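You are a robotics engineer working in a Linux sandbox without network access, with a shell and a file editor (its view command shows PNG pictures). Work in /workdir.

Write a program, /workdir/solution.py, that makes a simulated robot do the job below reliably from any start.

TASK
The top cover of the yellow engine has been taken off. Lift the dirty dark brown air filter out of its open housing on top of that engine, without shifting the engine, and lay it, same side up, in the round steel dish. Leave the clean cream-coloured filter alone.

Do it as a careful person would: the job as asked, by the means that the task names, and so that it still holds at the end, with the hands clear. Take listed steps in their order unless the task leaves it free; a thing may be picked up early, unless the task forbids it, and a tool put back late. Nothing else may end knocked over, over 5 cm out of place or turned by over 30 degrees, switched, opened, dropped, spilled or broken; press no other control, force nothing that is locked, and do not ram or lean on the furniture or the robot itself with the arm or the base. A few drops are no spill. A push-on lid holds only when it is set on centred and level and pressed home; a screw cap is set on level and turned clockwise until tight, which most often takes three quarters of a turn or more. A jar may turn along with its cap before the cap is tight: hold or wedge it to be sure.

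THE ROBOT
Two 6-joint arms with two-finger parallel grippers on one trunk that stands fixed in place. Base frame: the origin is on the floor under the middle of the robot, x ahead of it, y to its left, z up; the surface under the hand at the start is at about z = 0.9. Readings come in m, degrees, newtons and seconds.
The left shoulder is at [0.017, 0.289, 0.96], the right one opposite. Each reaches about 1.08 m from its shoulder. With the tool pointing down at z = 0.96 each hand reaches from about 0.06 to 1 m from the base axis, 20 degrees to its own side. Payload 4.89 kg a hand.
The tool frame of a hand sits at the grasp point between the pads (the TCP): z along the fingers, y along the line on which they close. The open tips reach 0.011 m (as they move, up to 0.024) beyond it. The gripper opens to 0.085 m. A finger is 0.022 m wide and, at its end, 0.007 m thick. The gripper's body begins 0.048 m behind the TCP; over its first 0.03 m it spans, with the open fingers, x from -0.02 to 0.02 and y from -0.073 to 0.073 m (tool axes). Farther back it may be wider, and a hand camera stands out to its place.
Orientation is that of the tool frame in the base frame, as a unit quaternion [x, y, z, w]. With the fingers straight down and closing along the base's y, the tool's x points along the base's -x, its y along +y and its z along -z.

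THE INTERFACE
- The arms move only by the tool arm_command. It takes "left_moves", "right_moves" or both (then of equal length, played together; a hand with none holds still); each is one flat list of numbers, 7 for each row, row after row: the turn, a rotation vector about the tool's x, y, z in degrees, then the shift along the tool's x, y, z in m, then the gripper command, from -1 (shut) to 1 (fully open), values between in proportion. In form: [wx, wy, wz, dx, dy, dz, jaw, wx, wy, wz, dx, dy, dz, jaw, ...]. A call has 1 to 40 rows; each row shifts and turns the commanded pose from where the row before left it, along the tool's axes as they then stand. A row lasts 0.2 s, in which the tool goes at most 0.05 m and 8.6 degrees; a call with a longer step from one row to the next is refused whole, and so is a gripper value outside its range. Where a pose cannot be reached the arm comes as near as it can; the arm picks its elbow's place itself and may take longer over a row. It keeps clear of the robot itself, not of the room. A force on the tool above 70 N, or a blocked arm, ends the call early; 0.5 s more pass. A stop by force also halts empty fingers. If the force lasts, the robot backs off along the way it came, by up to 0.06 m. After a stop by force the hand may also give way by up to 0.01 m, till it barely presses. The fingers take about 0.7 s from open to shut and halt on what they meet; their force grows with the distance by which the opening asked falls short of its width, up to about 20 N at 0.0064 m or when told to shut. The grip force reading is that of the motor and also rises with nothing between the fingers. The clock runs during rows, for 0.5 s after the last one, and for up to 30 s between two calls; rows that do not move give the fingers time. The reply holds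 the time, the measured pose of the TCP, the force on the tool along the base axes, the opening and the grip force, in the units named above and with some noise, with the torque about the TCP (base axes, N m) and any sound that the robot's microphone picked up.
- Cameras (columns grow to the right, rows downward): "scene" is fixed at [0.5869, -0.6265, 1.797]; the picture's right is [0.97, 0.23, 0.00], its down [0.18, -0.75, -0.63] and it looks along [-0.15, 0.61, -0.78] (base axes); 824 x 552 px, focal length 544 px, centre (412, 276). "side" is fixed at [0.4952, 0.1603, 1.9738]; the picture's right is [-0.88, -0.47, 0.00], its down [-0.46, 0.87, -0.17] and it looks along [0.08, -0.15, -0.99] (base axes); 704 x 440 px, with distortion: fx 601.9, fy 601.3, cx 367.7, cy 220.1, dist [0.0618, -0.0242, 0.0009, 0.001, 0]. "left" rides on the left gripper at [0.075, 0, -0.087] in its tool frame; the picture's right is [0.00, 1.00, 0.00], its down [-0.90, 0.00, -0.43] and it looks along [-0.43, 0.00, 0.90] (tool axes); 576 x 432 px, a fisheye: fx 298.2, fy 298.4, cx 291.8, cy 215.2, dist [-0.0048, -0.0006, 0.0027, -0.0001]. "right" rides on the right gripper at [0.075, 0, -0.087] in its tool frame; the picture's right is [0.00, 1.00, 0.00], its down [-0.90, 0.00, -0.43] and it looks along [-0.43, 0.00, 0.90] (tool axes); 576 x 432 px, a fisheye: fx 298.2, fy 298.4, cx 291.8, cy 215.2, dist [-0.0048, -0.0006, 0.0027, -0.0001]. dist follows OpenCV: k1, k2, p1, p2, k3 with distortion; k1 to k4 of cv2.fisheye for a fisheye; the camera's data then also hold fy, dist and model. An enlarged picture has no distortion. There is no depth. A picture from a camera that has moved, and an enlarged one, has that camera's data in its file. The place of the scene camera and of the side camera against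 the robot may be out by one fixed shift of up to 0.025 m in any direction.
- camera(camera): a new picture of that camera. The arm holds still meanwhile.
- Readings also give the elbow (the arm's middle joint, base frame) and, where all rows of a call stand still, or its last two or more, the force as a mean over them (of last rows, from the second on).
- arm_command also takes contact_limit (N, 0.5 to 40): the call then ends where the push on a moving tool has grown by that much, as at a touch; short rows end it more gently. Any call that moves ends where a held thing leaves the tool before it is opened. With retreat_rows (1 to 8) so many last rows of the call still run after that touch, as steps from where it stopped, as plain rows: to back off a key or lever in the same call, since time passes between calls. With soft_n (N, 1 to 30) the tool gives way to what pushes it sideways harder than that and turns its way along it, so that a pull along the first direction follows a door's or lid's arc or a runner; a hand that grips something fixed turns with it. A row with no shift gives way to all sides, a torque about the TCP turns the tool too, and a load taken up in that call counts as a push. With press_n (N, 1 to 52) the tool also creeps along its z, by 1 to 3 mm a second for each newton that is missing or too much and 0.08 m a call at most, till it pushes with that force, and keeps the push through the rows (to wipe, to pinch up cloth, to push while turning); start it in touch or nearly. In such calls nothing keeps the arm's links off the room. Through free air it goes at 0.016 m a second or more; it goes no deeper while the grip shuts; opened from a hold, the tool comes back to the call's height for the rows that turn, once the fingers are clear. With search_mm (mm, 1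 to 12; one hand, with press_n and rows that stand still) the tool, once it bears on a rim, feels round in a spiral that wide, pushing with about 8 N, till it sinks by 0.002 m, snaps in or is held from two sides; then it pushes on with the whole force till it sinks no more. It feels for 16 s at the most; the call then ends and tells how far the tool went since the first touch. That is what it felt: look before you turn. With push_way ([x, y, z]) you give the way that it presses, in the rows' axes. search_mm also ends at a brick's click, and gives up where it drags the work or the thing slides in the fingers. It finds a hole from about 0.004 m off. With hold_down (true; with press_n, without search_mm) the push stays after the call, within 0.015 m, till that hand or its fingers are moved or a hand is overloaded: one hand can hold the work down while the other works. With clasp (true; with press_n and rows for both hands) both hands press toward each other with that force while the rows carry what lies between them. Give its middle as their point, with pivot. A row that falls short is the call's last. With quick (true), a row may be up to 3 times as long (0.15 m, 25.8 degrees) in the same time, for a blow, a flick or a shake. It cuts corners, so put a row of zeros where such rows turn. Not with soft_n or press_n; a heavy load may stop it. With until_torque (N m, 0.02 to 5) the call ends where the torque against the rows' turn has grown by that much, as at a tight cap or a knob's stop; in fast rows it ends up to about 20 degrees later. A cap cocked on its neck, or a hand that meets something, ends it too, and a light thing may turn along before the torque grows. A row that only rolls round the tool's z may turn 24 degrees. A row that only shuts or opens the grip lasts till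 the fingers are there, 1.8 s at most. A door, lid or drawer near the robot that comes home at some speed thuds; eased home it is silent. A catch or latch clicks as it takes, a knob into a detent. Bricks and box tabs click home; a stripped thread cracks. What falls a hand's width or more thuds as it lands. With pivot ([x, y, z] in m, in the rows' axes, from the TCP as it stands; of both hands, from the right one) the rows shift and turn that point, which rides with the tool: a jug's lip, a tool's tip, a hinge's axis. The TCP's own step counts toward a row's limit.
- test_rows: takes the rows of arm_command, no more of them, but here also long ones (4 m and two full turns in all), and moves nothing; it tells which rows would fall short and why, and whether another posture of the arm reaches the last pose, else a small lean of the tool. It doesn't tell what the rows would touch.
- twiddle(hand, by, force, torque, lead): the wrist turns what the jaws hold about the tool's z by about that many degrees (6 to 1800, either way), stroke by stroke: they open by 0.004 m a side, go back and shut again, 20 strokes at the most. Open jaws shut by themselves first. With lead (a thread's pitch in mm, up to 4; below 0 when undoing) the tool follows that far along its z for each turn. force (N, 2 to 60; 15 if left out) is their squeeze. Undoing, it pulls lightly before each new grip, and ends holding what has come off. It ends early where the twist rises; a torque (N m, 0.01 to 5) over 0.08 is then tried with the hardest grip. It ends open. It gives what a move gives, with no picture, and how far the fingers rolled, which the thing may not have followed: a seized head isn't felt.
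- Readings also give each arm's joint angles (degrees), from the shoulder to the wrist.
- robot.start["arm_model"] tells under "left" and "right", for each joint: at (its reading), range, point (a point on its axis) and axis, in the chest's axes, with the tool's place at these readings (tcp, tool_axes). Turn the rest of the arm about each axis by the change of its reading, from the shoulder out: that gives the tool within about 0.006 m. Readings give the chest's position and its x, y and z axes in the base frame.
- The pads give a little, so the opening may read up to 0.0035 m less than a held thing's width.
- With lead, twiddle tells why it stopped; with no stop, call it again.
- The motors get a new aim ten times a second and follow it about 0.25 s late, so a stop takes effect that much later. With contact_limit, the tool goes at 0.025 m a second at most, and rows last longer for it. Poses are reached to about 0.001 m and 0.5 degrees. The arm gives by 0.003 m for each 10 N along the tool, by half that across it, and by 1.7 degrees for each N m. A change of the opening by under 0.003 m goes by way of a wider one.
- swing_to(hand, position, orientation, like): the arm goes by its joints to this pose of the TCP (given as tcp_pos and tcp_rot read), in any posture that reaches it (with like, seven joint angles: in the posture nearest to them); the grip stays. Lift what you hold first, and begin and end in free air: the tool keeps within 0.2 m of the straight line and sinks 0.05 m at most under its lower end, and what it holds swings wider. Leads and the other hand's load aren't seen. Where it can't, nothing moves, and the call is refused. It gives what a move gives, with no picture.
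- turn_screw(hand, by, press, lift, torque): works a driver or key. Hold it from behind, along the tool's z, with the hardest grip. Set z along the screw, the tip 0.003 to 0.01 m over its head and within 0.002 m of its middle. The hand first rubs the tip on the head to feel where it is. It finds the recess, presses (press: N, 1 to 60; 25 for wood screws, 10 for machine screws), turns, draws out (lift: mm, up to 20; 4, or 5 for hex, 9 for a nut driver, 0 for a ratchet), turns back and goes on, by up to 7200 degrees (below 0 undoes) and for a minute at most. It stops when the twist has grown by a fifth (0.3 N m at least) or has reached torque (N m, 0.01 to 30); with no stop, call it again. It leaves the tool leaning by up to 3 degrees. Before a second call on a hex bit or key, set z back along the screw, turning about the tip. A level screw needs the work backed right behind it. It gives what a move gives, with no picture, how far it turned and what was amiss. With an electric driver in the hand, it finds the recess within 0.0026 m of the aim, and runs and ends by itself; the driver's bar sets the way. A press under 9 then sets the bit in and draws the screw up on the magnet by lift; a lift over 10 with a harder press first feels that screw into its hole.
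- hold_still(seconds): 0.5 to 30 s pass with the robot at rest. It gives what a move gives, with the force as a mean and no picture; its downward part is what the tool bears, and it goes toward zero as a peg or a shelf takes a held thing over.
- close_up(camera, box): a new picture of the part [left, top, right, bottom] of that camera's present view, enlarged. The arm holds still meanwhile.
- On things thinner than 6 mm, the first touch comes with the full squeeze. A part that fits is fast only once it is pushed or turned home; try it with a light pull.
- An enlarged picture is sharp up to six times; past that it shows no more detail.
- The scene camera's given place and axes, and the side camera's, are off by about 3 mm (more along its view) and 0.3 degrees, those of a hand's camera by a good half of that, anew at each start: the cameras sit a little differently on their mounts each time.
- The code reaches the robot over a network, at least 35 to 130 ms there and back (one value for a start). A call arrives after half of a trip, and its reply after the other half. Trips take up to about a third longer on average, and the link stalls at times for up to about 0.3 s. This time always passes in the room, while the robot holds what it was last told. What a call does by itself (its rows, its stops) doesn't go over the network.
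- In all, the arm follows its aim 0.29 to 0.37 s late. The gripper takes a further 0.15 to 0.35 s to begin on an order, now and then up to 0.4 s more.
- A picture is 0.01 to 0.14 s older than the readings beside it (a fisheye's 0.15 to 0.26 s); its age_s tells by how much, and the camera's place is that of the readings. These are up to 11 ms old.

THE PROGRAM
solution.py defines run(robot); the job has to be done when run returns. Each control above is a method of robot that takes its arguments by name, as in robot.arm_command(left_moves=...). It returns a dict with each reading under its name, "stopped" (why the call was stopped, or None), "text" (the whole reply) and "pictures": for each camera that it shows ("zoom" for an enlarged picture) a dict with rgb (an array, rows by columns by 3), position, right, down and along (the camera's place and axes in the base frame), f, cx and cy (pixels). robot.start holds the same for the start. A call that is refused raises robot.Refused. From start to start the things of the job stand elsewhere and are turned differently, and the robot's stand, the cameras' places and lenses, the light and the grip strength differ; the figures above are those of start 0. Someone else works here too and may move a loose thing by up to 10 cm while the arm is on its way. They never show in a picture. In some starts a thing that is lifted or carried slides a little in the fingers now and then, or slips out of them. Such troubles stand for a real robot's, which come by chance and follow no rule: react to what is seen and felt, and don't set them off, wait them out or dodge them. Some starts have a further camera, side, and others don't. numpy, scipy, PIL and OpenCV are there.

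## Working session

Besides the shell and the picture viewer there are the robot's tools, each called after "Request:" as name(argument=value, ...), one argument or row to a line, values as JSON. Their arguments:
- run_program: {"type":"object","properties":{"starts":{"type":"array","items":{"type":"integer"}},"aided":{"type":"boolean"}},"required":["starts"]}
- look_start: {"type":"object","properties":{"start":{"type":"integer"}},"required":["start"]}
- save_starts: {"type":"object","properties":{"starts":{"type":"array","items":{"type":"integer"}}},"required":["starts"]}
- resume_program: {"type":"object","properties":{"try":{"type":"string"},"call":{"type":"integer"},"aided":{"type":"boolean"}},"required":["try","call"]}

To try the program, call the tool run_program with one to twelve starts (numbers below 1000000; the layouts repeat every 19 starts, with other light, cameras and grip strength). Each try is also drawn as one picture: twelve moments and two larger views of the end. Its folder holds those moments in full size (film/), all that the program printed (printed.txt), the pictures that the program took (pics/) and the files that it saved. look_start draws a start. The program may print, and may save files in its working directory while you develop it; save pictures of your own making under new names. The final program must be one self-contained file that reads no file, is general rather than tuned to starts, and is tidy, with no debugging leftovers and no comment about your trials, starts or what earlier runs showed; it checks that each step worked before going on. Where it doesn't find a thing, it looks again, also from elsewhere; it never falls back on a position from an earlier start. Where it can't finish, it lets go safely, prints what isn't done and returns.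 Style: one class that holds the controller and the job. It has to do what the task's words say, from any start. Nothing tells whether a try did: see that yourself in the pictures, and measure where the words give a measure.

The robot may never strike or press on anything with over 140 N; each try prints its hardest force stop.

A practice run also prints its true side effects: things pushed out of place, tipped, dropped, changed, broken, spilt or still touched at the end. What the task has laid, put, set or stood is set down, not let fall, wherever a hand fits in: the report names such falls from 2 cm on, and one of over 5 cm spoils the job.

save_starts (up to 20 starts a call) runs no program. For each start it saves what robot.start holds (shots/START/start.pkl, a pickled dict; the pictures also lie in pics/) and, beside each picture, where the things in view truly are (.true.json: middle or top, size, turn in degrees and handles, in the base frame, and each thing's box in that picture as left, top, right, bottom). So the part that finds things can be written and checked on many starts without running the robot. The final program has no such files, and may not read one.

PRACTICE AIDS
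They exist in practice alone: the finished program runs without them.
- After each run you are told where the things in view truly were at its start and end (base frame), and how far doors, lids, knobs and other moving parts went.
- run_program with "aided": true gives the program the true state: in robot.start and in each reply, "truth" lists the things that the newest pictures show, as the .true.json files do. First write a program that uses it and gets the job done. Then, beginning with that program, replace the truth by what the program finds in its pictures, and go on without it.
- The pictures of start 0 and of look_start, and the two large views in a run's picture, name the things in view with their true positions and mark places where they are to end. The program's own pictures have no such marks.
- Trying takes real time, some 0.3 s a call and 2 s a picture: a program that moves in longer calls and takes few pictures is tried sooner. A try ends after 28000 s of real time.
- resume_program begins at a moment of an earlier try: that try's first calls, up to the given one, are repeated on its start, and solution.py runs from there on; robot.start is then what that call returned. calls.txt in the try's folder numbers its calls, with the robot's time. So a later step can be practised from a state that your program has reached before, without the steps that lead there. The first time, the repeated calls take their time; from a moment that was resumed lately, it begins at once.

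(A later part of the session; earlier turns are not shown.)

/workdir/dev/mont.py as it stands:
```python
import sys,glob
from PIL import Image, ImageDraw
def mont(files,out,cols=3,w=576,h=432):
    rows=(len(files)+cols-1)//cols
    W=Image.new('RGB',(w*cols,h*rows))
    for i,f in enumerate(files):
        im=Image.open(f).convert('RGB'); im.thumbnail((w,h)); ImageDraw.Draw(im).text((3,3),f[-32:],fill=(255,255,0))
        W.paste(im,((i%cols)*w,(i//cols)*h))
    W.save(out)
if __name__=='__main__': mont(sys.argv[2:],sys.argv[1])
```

View /workdir/pics/m5.png

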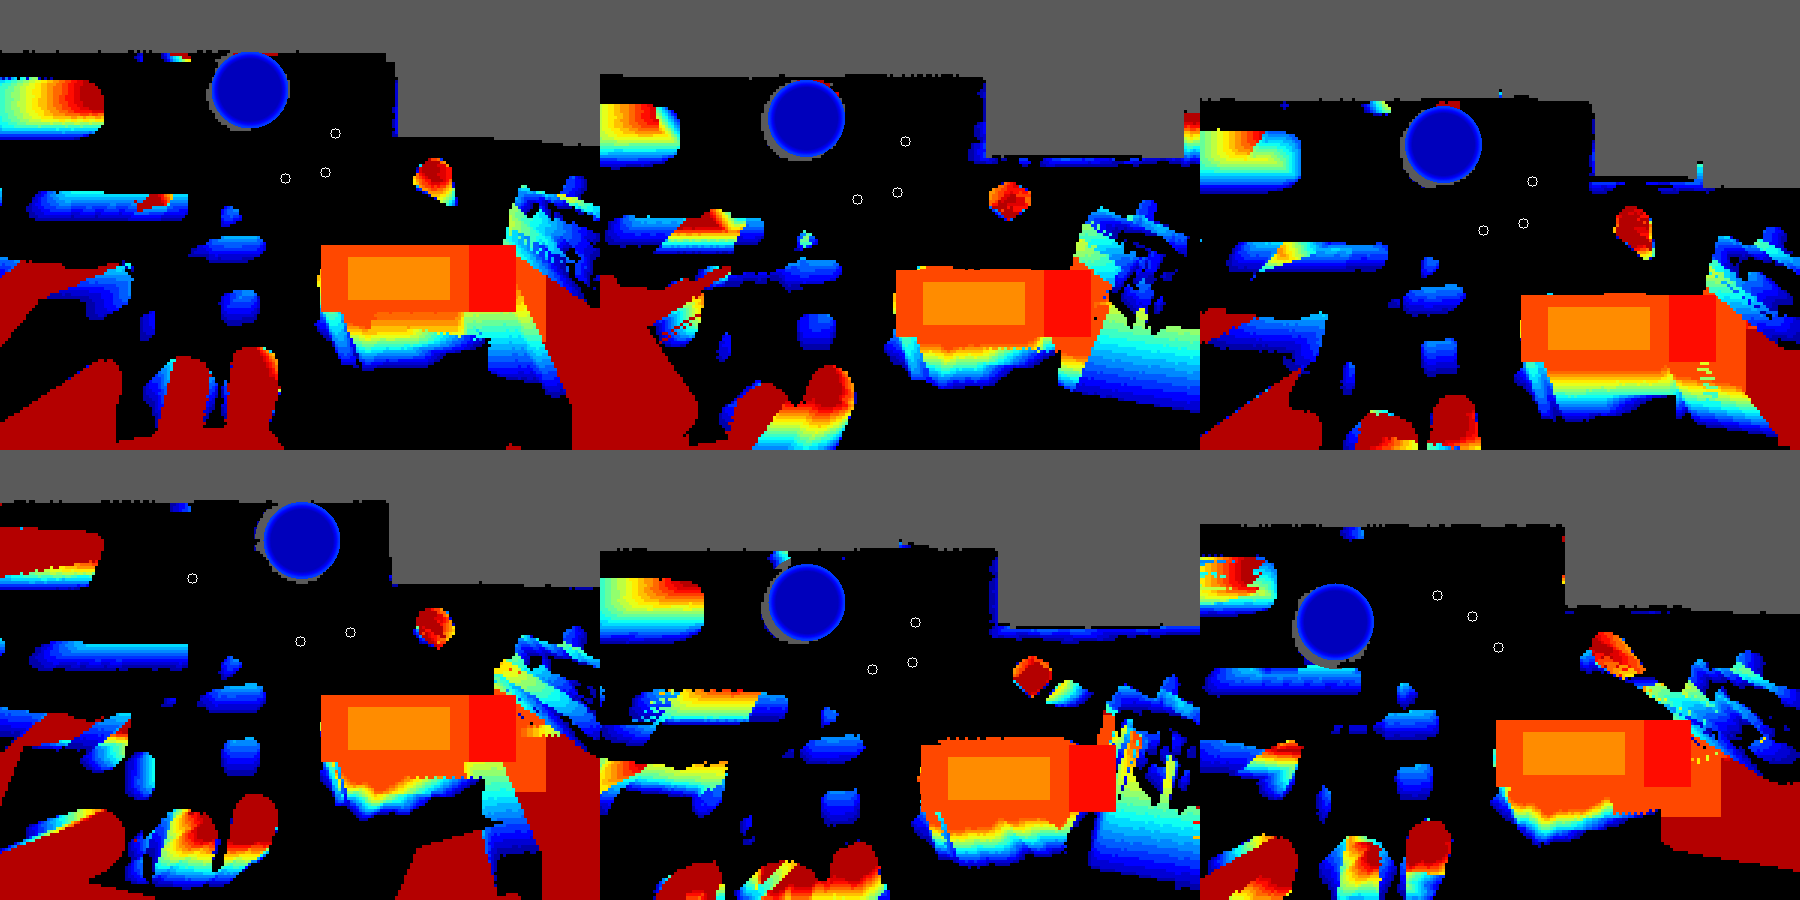

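Request:
run_program(
  starts=[0,6,12],
)

```text
start 0: the program ran to its end; ended at 47 s after 31 calls; force stops 0; side effects: none; picture: runs/006_start0/film.png
truly, at the start (base frame, m): dirty air filter middle [0.707, 0.19, 1.081], turned -90.0 degrees; steel parts dish middle [0.448, -0.296, 0.921], turned 82.0 degrees; spray button middle [0.501, 0.267, 1.102], slid to -0.0 (shut 0.0, open 0.003); penetrating oil spray middle [0.501, 0.267, 0.998], turned -28.0 degrees; small washer middle [0.662, 0.381, 1.09], turned -90.0 degrees; steel shim plate middle [0.661, 0.379, 1.087], turned -90.0 degrees; small washer middle [0.665, 0.402, 1.09], turned -90.0 degrees; yellow two-stroke engine middle [0.708, 0.236, 0.999], turned -90.0 degrees; flywheel middle [0.781, 0.17, 0.98], turned to -0.0 degrees (shut 0.0, open 360.0); nylon door glide middle [0.58, -0.135, 0.916], turned -90.0 degrees; timber block middle [0.719, 0.34, 0.954], turned -90.0 degrees
truly, at the end (base frame, m): dirty air filter middle [0.443, -0.294, 0.924], turned -160.0 degrees; steel parts dish middle [0.448, -0.296, 0.921], turned 82.0 degrees; bent rail middle [0.563, -0.38, 0.91], turned to 18.0 degrees (shut -30.0, open 28.0); pinched door track middle [0.565, -0.38, 0.908], turned -90.0 degrees; nylon door glide middle [0.58, -0.135, 0.916], turned -90.0 degrees; large flat screwdriver middle [0.647, -0.202, 0.914], turned -86.0 degrees; air filter cover middle [0.37, -0.55, 0.927], turned -90.0 degrees; hammer middle [0.7, -0.499, 0.916], turned 82.0 degrees; new spark plug middle [0.793, -0.3, 0.91], turned -90.0 degrees; clean air filter middle [0.76, -0.12, 0.91], turned -85.0 degrees; bent rail middle [0.544, -0.76, 0.91], turned to -16.0 degrees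 (shut -30.0, open 28.0); spread door track middle [0.55, -0.76, 0.908], turned -90.0 degrees
truly, parts that move: spray button slides from 0 (shut) to 3 (open) mm: -0 at the start, -0 to -0 on the way, -0 at the end; flywheel turns from 0 (shut) to 360 (open) degrees: -0 at the start, -0 to -0 on the way, 0 at the end; bent rail turns from -30 (shut) to 28 (open) degrees: -16 at the start, -16 to -16 on the way, -16 at the end; bent rail turns from -30 (shut) to 28 (open) degrees: 18 at the start, 18 to 18 on the way, 18 at the end; bent rail turns from -30 (shut) to 28 (open) degrees: -16 at the start, -16 to -16 on the way, -16 at the end
   dish 0.79 [ 0.4434 -0.2965  0.9   ] 
   housing 1.21 [0.7083 0.1982 0.9   ] [90.  0.  0.]
   flat 0.78 pl 0.47 dk -1.13 [0.7073 0.1891 1.081 ] [90.  0.  0.]
   plan left w 0.064 open 0.085 n 1 [0.7073 0.1891 1.0963] [ 0. -0. 19.] -> [ 0.443 -0.296  0.939] [ 0. -0. -8.] dish
   flat 0.13 pl 0.01 dk 0.26 [0.7163 0.1931 1.081 ] [180.   0.   0.]
Looking again: the filter isn't where it was
   flat 0.81 pl 0.39 dk -1.08 [0.6908 0.2362 1.081 ] [88.  0.  0.]
   plan left w 0.064 open 0.085 n 1 [0.6908 0.2362 1.0963] [ 0. -0. 14.] -> [ 0.443 -0.296  0.939] [ 0. -0. -8.] dish
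   flat 0.56 pl 0.40 dk -1.09 [0.6927 0.2364 1.081 ] [90.  0.  0.]
   dish again 0.83 [ 0.4473 -0.297   0.9   ] 
   stop 39.5 stopped in row 13 (left hand): [0.4438, -0.2952, 0.9389] [-0.1, 0.1, 0.0] 0.0639
   dish again 0.70 [ 0.448  -0.2977  0.9   ] 
   flat 0.52 pl 0.26 dk -1.01 [ 0.4429 -0.294   0.924 ] [19.  0.  0.]
Done: the dirty filter lies in the dish, pleats up.

start 6: the program ran to its end; ended at 38 s after 22 calls; force stops 0; side effects: none; picture: runs/006_start6/film.png
truly, at the start (base frame, m): dirty air filter middle [0.807, 0.19, 1.081], turned -90.0 degrees; steel parts dish middle [0.584, -0.01, 0.921], turned -158.0 degrees; spray button middle [0.601, 0.266, 1.102], slid to -0.0 (shut 0.0, open 0.003); penetrating oil spray middle [0.601, 0.266, 0.998], turned -28.0 degrees; small washer middle [0.762, 0.381, 1.09], turned -90.0 degrees; steel shim plate middle [0.761, 0.379, 1.087], turned -90.0 degrees; small washer middle [0.765, 0.402, 1.09], turned -90.0 degrees; brass slug middle [0.619, 0.543, 0.914], turned -106.0 degrees
truly, at the end (base frame, m): dirty air filter middle [0.583, -0.014, 0.924], turned -120.0 degrees; steel parts dish middle [0.584, -0.01, 0.921], turned -158.0 degrees; nylon door glide middle [0.68, -0.135, 0.916], turned -90.0 degrees; large flat screwdriver middle [0.747, -0.203, 0.914], turned -86.0 degrees; spray button middle [0.601, 0.266, 1.102], slid to -0.0 (shut 0.0, open 0.003); penetrating oil spray middle [0.601, 0.266, 0.998], turned -28.0 degrees; clean air filter middle [0.86, -0.12, 0.91], turned -85.0 degrees; yellow two-stroke engine middle [0.808, 0.236, 0.999], turned -90.0 degrees; flywheel middle [0.881, 0.17, 0.98], turned to 0.0 degrees (shut 0.0, open 360.0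); bottle cap middle [0.99, -0.09, 1.085], turned -90.0 degrees; air filter cover middle [0.47, -0.55, 0.927], turned -90.0 degrees; bent rail middle [0.663, -0.38, 0.91], turned to 18.0 degrees (shut -30.0, open 28.0); pinched door track middle [0.665, -0.38, 0.908], turned -90.0 degrees; fuel mix bottle middle [0.99, -0.09, 0.995], turned -90.0 degrees; small washer middle [0.762, 0.381, 1.09], turned -90.0 degrees; steel shim plate middle [0.761, 0.379, 1.087], turned -90.0 degrees
truly, parts that move: spray button slides from 0 (shut) to 3 (open) mm: -0 at the start, -0 to -0 on the way, -0 at the end; flywheel turns from 0 (shut) to 360 (open) degrees: -0 at the start, -0 to -0 on the way, 0 at the end; bent rail turns from -30 (shut) to 28 (open) degrees: 18 at the start, 18 to 18 on the way, 18 at the end
   dish 0.80 [ 0.5812 -0.0142  0.9   ] 
   housing 1.06 [0.8058 0.1959 0.9   ] [90.  0.  0.]
   flat 0.79 pl 0.57 dk -1.56 [0.8065 0.1884 1.081 ] [89.  0.  0.]
   plan left w 0.064 open 0.085 n 1 [0.8065 0.1884 1.0963] [ 0. -0. 17.] -> [ 0.581 -0.014  0.939] [ 0. -0. 10.] dish
   flat 0.74 pl 0.49 dk -1.36 [0.8068 0.1881 1.081 ] [90.  0.  0.]
   dish again 0.84 [ 0.5805 -0.0098  0.9   ] 
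   stop 31.1 stopped in row 13 (left hand): [0.5837, -0.015, 0.9396] [-0.6, -0.2, 1.9] 0.0639
   dish again 0.87 [ 0.5856 -0.0121  0.9   ] 
   flat 0.72 pl 0.36 dk -1.53 [ 0.5825 -0.0132  0.924 ] [61.  0.  0.]
Done: the dirty filter lies in the dish, pleats up.

start 12: the program ran to its end; ended at 44 s after 23 calls; force stops 0; side effects: none; picture: runs/006_start12/film.png
truly, at the start (base frame, m): dirty air filter middle [0.707, 0.19, 1.081], turned -90.0 degrees; steel parts dish middle [0.329, -0.101, 0.921], turned 152.0 degrees; spray button middle [0.501, 0.267, 1.102], slid to -0.0 (shut 0.0, open 0.003); small washer middle [0.662, 0.381, 1.09], turned -90.0 degrees; steel shim plate middle [0.661, 0.379, 1.087], turned -90.0 degrees; penetrating oil spray middle [0.501, 0.267, 0.998], turned -28.0 degrees; small washer middle [0.665, 0.402, 1.09], turned -90.0 degrees; yellow two-stroke engine middle [0.708, 0.236, 0.999], turned -90.0 degrees; timber block middle [0.719, 0.34, 0.954], turned -90.0 degrees; nylon door glide middle [0.58, -0.135, 0.916], turned -90.0 degrees; engine side cover middle [0.634, 0.511, 0.919], turned -15.0 degrees; brass slug middle [0.519, 0.543, 0.914], turned -106.0 degrees; flywheel middle [0.781, 0.17, 0.98], turned to -0.0 degrees (shut 0.0, open 360.0); large flat screwdriver middle [0.647, -0.203, 0.914], turned -86.0 degrees
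truly, at the end (base frame, m): dirty air filter middle [0.328, -0.1, 0.924], turned 120.0 degrees; steel parts dish middle [0.329, -0.101, 0.921], turned 152.0 degrees; nylon door glide middle [0.58, -0.135, 0.916], turned -90.0 degrees; large flat screwdriver middle [0.647, -0.203, 0.914], turned -86.0 degrees; air filter cover middle [0.37, -0.55, 0.927], turned -90.0 degrees; bent rail middle [0.544, -0.76, 0.91], turned to -16.0 degrees (shut -30.0, open 28.0); spread door track middle [0.55, -0.76, 0.908], turned -90.0 degrees; spray button middle [0.501, 0.267, 1.102], slid to -0.0 (shut 0.0, open 0.003); bent rail middle [0.563, -0.38, 0.91], turned to 18.0 degrees (shut -30.0, open 28.0); pinched door track middle [0.565, -0.38, 0.908], turned -90.0 degrees; penetrating oil spray middle [0.501, 0.267, 0.998], turned -28.0 degrees
truly, parts that move: spray button slides from 0 (shut) to 3 (open) mm: -0 at the start, -0 to -0 on the way, -0 at the end; flywheel turns from 0 (shut) to 360 (open) degrees: -0 at the start, -0 to -0 on the way, 0 at the end; bent rail turns from -30 (shut) to 28 (open) degrees: -16 at the start, -16 to -16 on the way, -16 at the end; bent rail turns from -30 (shut) to 28 (open) degrees: 18 at the start, 18 to 18 on the way, 18 at the end; bent rail turns from -30 (shut) to 28 (open) degrees: -16 at the start, -16 to -16 on the way, -16 at the end
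   dish 0.74 [ 0.3273 -0.1018  0.9   ] 
   housing 1.12 [0.7066 0.1988 0.9   ] [90.  0.  0.]
   flat 0.80 pl 0.46 dk -1.02 [0.7078 0.1903 1.081 ] [91.  0.  0.]
   plan left w 0.064 open 0.085 n 1 [0.7078 0.1903 1.0963] [ 0. -0. 20.] -> [ 0.327 -0.102  0.939] [  0.  -0. -87.] dish
   flat 0.77 pl 0.48 dk -1.12 [0.7084 0.1906 1.081 ] [90.  0.  0.]
   dish again 0.92 [ 0.3309 -0.1007  0.9   ] 
   stop 32.1 stopped in row 9 (left hand):  [0.327, -0.1014, 0.9529] [0.3, -0.7, -0.9] 0.064
   dish again 0.69 [ 0.3311 -0.1005  0.9   ] 
   dish again 0.69 [ 0.3291 -0.1004  0.9   ] 
   flat 0.59 pl 0.32 dk -0.75 [ 0.3305 -0.0979  0.924 ] [121.   0.   0.]
Done: the dirty filter lies in the dish, pleats up.
```

```bash
cd /workdir; ls runs/006_start12/pics | grep png | tr '\n' ' '; tail -12 runs/006_start12/calls.txt | cut -c1-200; python3 dev/mont.py pics/m1.png $(ls runs/006_start12/pics/*.png | grep -v 000_ | tail -6)
```

```text
000_left.png 000_right.png 000_scene.png 000_side.png 004_left.png 007_left.png 008_scene.png 009_zoom.png 011_zoom.png 018_left.png 020_left.png 026_left.png 027_scene.png 028_zoom.png 12 23.8 s arm_command
13 29.1 s arm_command
14 29.2 s camera
15 32.1 s arm_command
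16 32.2 s camera
17 34.0 s arm_command
18 35.5 s arm_command
19 41.5 s arm_command
20 41.6 s camera
21 41.9 s camera
22 42.5 s close_up
23 43.7 s arm_command
```

View /workdir/pics/m1.png

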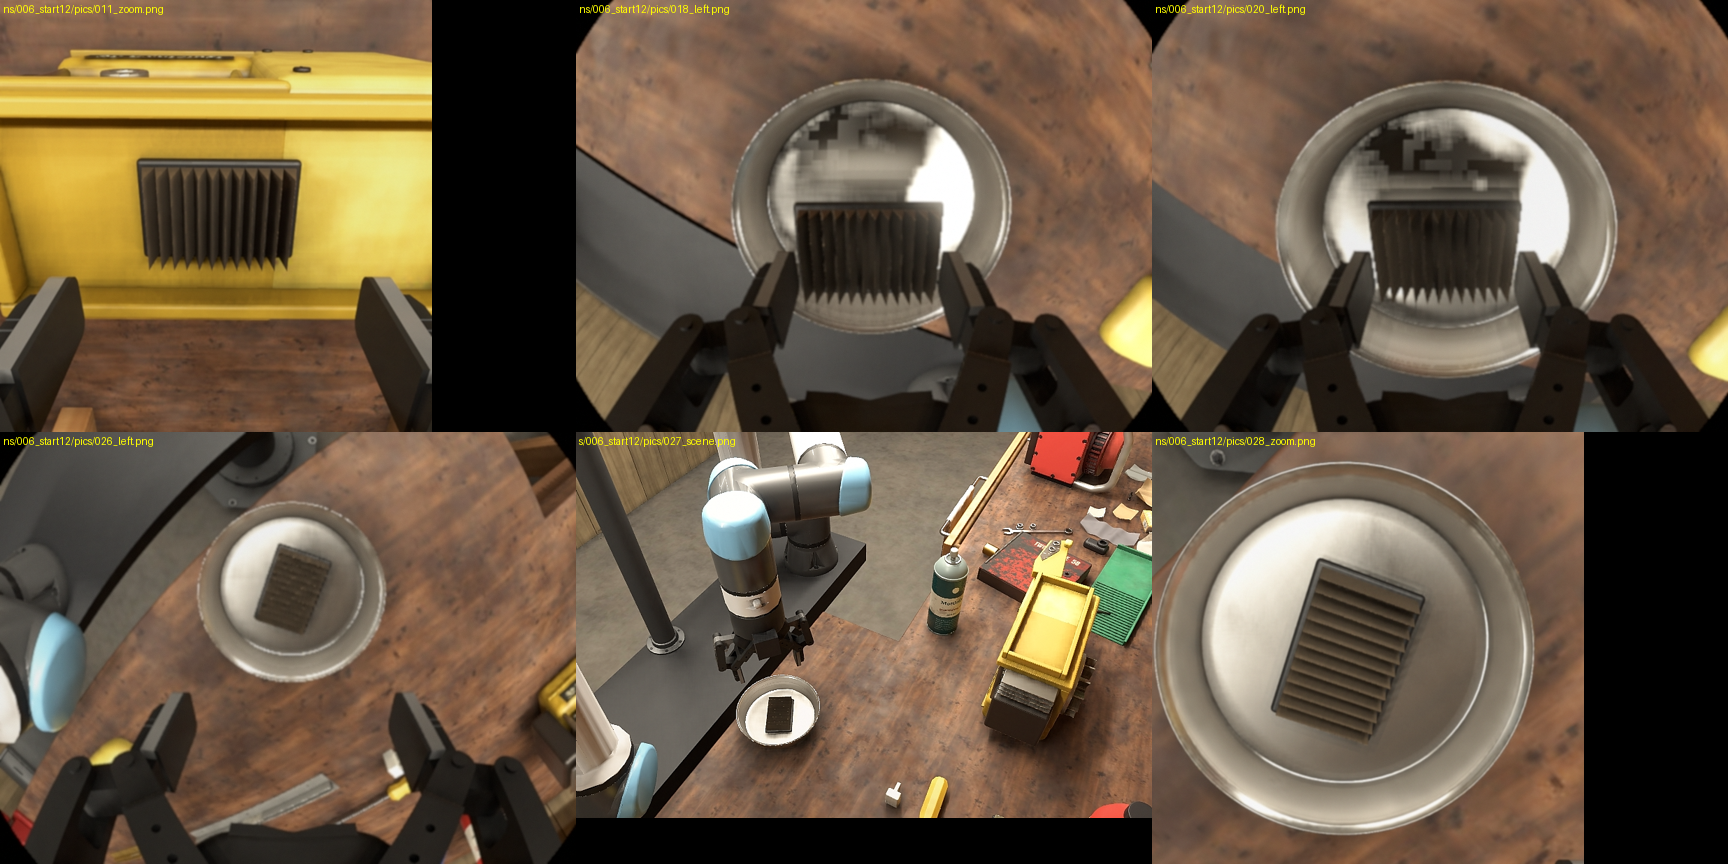

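```bash
cd /workdir/dev; ls; ls parts; wc -l parts/*; cat build.sh; cat parts/a_head.py parts/b_state.py parts/c_geo.py
```

```text
aided1.py
build.sh
cam.py
data.py
drops.py
h.py
head.py
job.py
mont.py
parts
t1.py
t10.py
t11.py
t12.py
t13.py
t14.py
t2.py
t3.py
t4.py
t5.py
t6.py
t7.py
t8.py
t9.py
a_head.py
b_state.py
c_geo.py
d_pic.py
e_find.py
f_filter.py
g_map.py
h_plan.py
i_move.py
j_job.py
z_log.py
   50 parts/a_head.py
   36 parts/b_state.py
   82 parts/c_geo.py
  121 parts/d_pic.py
   70 parts/e_find.py
  147 parts/f_filter.py
   89 parts/g_map.py
  123 parts/h_plan.py
   85 parts/i_move.py
  203 parts/j_job.py
   13 parts/z_log.py
 1019 total
cd /workdir/dev; cat parts/*.py > job.py
"""Move the dirty air filter from the engine's open housing into the steel dish."""
import functools
import itertools
from types import SimpleNamespace

import cv2
import numpy as np
from scipy import ndimage
from scipy.spatial import ConvexHull
from scipy.spatial.transform import Rotation as Rot


class FilterJob:
    """Controller and job. A pose is a pair (position, Rotation) in the base frame; lengths are in m.

    A step that fails raises RuntimeError; the job then lets go safely, looks again and makes a new plan.
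    """

    # The things. Heights are above the bench; pairs are half length and half width.
    BENCH = 0.9
    TRAY_FLOOR, TRAY_TOP = 0.171, 0.187
    TRAY_INSIDE, TRAY_OUTSIDE = (0.102, 0.043), (0.109, 0.050)
    ENGINE_ENDS, ENGINE_HALF_WIDTH, HANDLE_TOP = (-0.156, 0.233), 0.067, 0.2
    DISH_FLOOR, DISH_RIM = 0.014, 0.042
    DISH_FLOOR_RADIUS, DISH_RADIUS = 0.062, 0.074

    # The filter's own axes: x along its length, z from its black frame toward its pleats.
    FILTER_CORNERS = np.array([
        (x * i, y * j, z) for i in (-1, 1) for j in (-1, 1)
        for x, y, z in ((0.035, 0.024, -0.010), (0.035, 0.024, -0.005), (0.031, 0.021, 0.010))])
    FILTER_BOX = ((-0.035, -0.024, -0.010), (0.035, 0.024, 0.010))
    FILTER_WIDTHS = (0.064, 0.042, 0.020)
    PLEAT_PITCH = 0.0058
    # The ways in which it can lie: pleats up, on either long edge, pleats down.
    RESTS = [Rot.from_euler("x", angle, degrees=True) for angle in (0, 101, -101, 180)]

    # Least scores at which a fit is believed.
    HOUSING_SURE, DISH_SURE, FILTER_SURE, STRIPED = 0.6, 0.5, 0.3, 0.06

    # The hand: its full opening, how much it opens to let go, and in the tool frame its camera
    # and a line of sight from there that passes clear of the fingers.
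    OPEN, RELEASE = 0.085, 0.016
    CAMERA, CLEAR_VIEW = np.array([0.075, 0, -0.087]), np.array([-0.242, 0, 0.970])
    LEANS = (0, 6, -6, 12, -12, 20, -20, 30, -30, 36, -36, 41, -41, 46, -46, 52, -52)
    HOVER = 0.05
    DOWN = Rot.from_quat([0, 1, 0, 0])
    UP = np.array([0.0, 0.0, 1.0])
    AREA, CELL = (0.15, 1.05, -0.6, 0.6), 0.002
    ATTEMPTS = 12

    def __init__(self, robot):
        self.robot = robot
        self.state = start = robot.start
        self.model = {hand: {key: np.array(value, float) for key, value in start["arm_model"][hand].items()}
                      for hand in ("left", "right")}
        self.chest_place, self.chest_turn = np.array(start["chest position"]), np.array(start["chest axes"]).T
        self.opening = {"left": self.OPEN, "right": self.OPEN}
        self.hand = None            # the hand at work; the other one is parked
        self.held = None            # the grasp by which it holds the filter
        self.housing = None         # pose on the bench under the middle of the housing
        self.dish = None            # point on the bench under the middle of the dish
        self.trail = []             # where the filter was last seen, and how far it was carried from there
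        self.fallen = False         # it may lie in another way than flat and pleats up
        self.laid = False           # it was set down in the dish by hand
        self.blocked = []           # hand poses that met something on the way down
        self.filter_edges = self.hull_edges()
        self.voxels = np.stack([self.grid(self.AREA, 3 * self.CELL, self.BENCH + height)
                                for height in np.arange(0.004, 0.22, 0.01)], 2).astype(np.float32)
        self.solid = np.ones(self.voxels.shape[:3], bool)
        self.cells = self.grid(self.AREA, self.CELL, self.BENCH)
        self.wood = self.floor = self.bare = self.vacant = self.heights = None

    def pose(self, hand):
        return np.array(self.state[hand + "_tcp_pos"]), Rot.from_quat(self.state[hand + "_tcp_rot"])

    def width(self, hand):
        return self.state[hand + "_gripper_width"]

    def raised(self, pose, height):
        return pose[0] + height * self.UP, pose[1]

    @staticmethod
    def tilt(turn):
        """Degrees between a frame's z and straight up."""
        return np.degrees(np.arccos(np.clip(turn.as_matrix()[2, 2], -1, 1)))

    # ------------------------------------------------------------------ shape and reach of the robot

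    @staticmethod
    def tip(width):
        """How far the finger tips stand beyond the TCP at an opening."""
        swing = (width / 2 - 0.0049) / 0.0572
        return 0.0572 * np.sqrt(1 - swing ** 2) - 0.0321

    @staticmethod
    def box(low, high, step):
        """Points on the faces of a box."""
        axes = [np.linspace(a, b, int(np.ceil(abs(b - a) / step)) + 1) for a, b in zip(low, high)]
        points = np.array(list(itertools.product(*axes)))
        return points[(np.isclose(points, low) | np.isclose(points, high)).any(1)]

    @functools.lru_cache(maxsize=None)
    def hand_parts(self, width):
        """Lists of boxes in the tool frame, as point sets: the pads, the gripper, and what is mounted on it."""
        y, z = width / 2, self.tip(width)
        pads = [self.box((-0.011, side * y, z - back), (0.011, side * (y + thick), z - front), 0.0056)
                for side in (-1, 1) for thick, back, front in ((0.007, 0.006, 0), (0.013, 0.04, 0.006))]
        gripper = [self.box((-0.02, side * inner, back), (0.02, side * outer, front), 0.014) for side in (-1, 1)
                   for inner, outer, back, front in ((y - 0.004, y + 0.022, -0.05, z - 0.04),
                                                     (y - 0.012, y + 0.033, -0.07, z - 0.052),
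                                                     (0.015, 0.072, -0.105, -0.07))]
        gripper.append(self.box((-0.03, -0.03, -0.105), (0.03, 0.03, -0.064), 0.014))
        mounted = [self.box(low, high, 0.014) for low, high in (((-0.053, -0.02, -0.12), (-0.02, 0.02, -0.085)),
                                                                ((-0.04, -0.04, -0.2), (0.04, 0.04, -0.105)),
                                                                ((0.04, -0.025, -0.12), (0.1, 0.025, -0.085)))]
        return pads, gripper, mounted

    def chain(self, hand, angles):
        """Joint points, joint axes, TCP and tool axes of an arm at these joint angles (degrees)."""
        model = self.model[hand]
        turn, shift, points, axes = self.chest_turn, self.chest_place, [], []
        for point, axis, angle in zip(model["point"], model["axis"], np.radians(angles - model["at"])):
            points.append(turn @ point + shift)
            axes.append(turn @ axis)
            turn = turn @ cv2.Rodrigues(axis * angle)[0]
            shift = points[-1] - turn @ point
        return np.array(points), np.array(axes), turn @ model["tcp"] + shift, turn @ model["tool_axes"].T

    def links(self, hand, angles):
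        """Points along the middle of the arm's links."""
        points, _, tcp, tool = self.chain(hand, angles)
        knots = [*points[1:6], tcp - 0.242 * tool[:, 2], tcp - 0.19 * tool[:, 2]]
        return np.concatenate([np.linspace(a, b, int(np.linalg.norm(b - a) / 0.03) + 2)
                               for a, b in zip(knots, knots[1:])])

    def solve(self, hand, pose, spare):
        """Joint angles that reach a pose with so many degrees to spare at every joint, or None."""
        angles, (low, high) = self.model[hand]["at"], self.model[hand]["range"].T
        for _ in range(25):
            points, axes, tcp, tool = self.chain(hand, angles)
            error = np.concatenate([pose[0] - tcp, 0.3 * cv2.Rodrigues(pose[1].as_matrix() @ tool.T)[0][:, 0]])
            if np.linalg.norm(error) < 0.001:
                return angles if (np.minimum(angles - low, high - angles)[low < high] >= spare).all() else None
            jacobian = np.hstack([np.cross(axes, tcp - points), 0.3 * axes])
            step = jacobian @ np.linalg.solve(jacobian.T @ jacobian + 1e-4 * np.eye(6), error)
            angles = angles + np.degrees(step) * min(1, 0.4 / np.abs(step).max())
            angles = np.append(np.clip(angles, low, high)[:-1], (angles[-1] + 180) % 360 - 180)
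        return None

    def base(self, hand):
        return self.chest_place + self.chest_turn @ self.model[hand]["point"][0]

    def bearing(self, hand, place):
        x, y, _ = place - self.base(hand)
        return np.arctan2(y, x)

    def attitude(self, hand, pose):
        """A hand pose's lean, as a level rotation vector, and its yaw against the direction of the arm."""
        axis = np.cross(-self.UP, pose[1].apply(self.UP))
        lean = axis / (np.linalg.norm(axis) + 1e-12) * np.radians(180 - self.tilt(pose[1]))
        yaw = (Rot.from_rotvec(-lean) * pose[1] * self.DOWN.inv()).as_rotvec()[2] - self.bearing(hand, pose[0])
        return np.array([*lean[:2], (yaw + np.pi) % (2 * np.pi) - np.pi])

    def turn_for(self, hand, place, attitude):
        """The hand's rotation at a place for an attitude."""
        yaw = attitude[2] + self.bearing(hand, place)
        return Rot.from_rotvec([*attitude[:2], 0]) * Rot.from_euler("z", yaw) * self.DOWN
```

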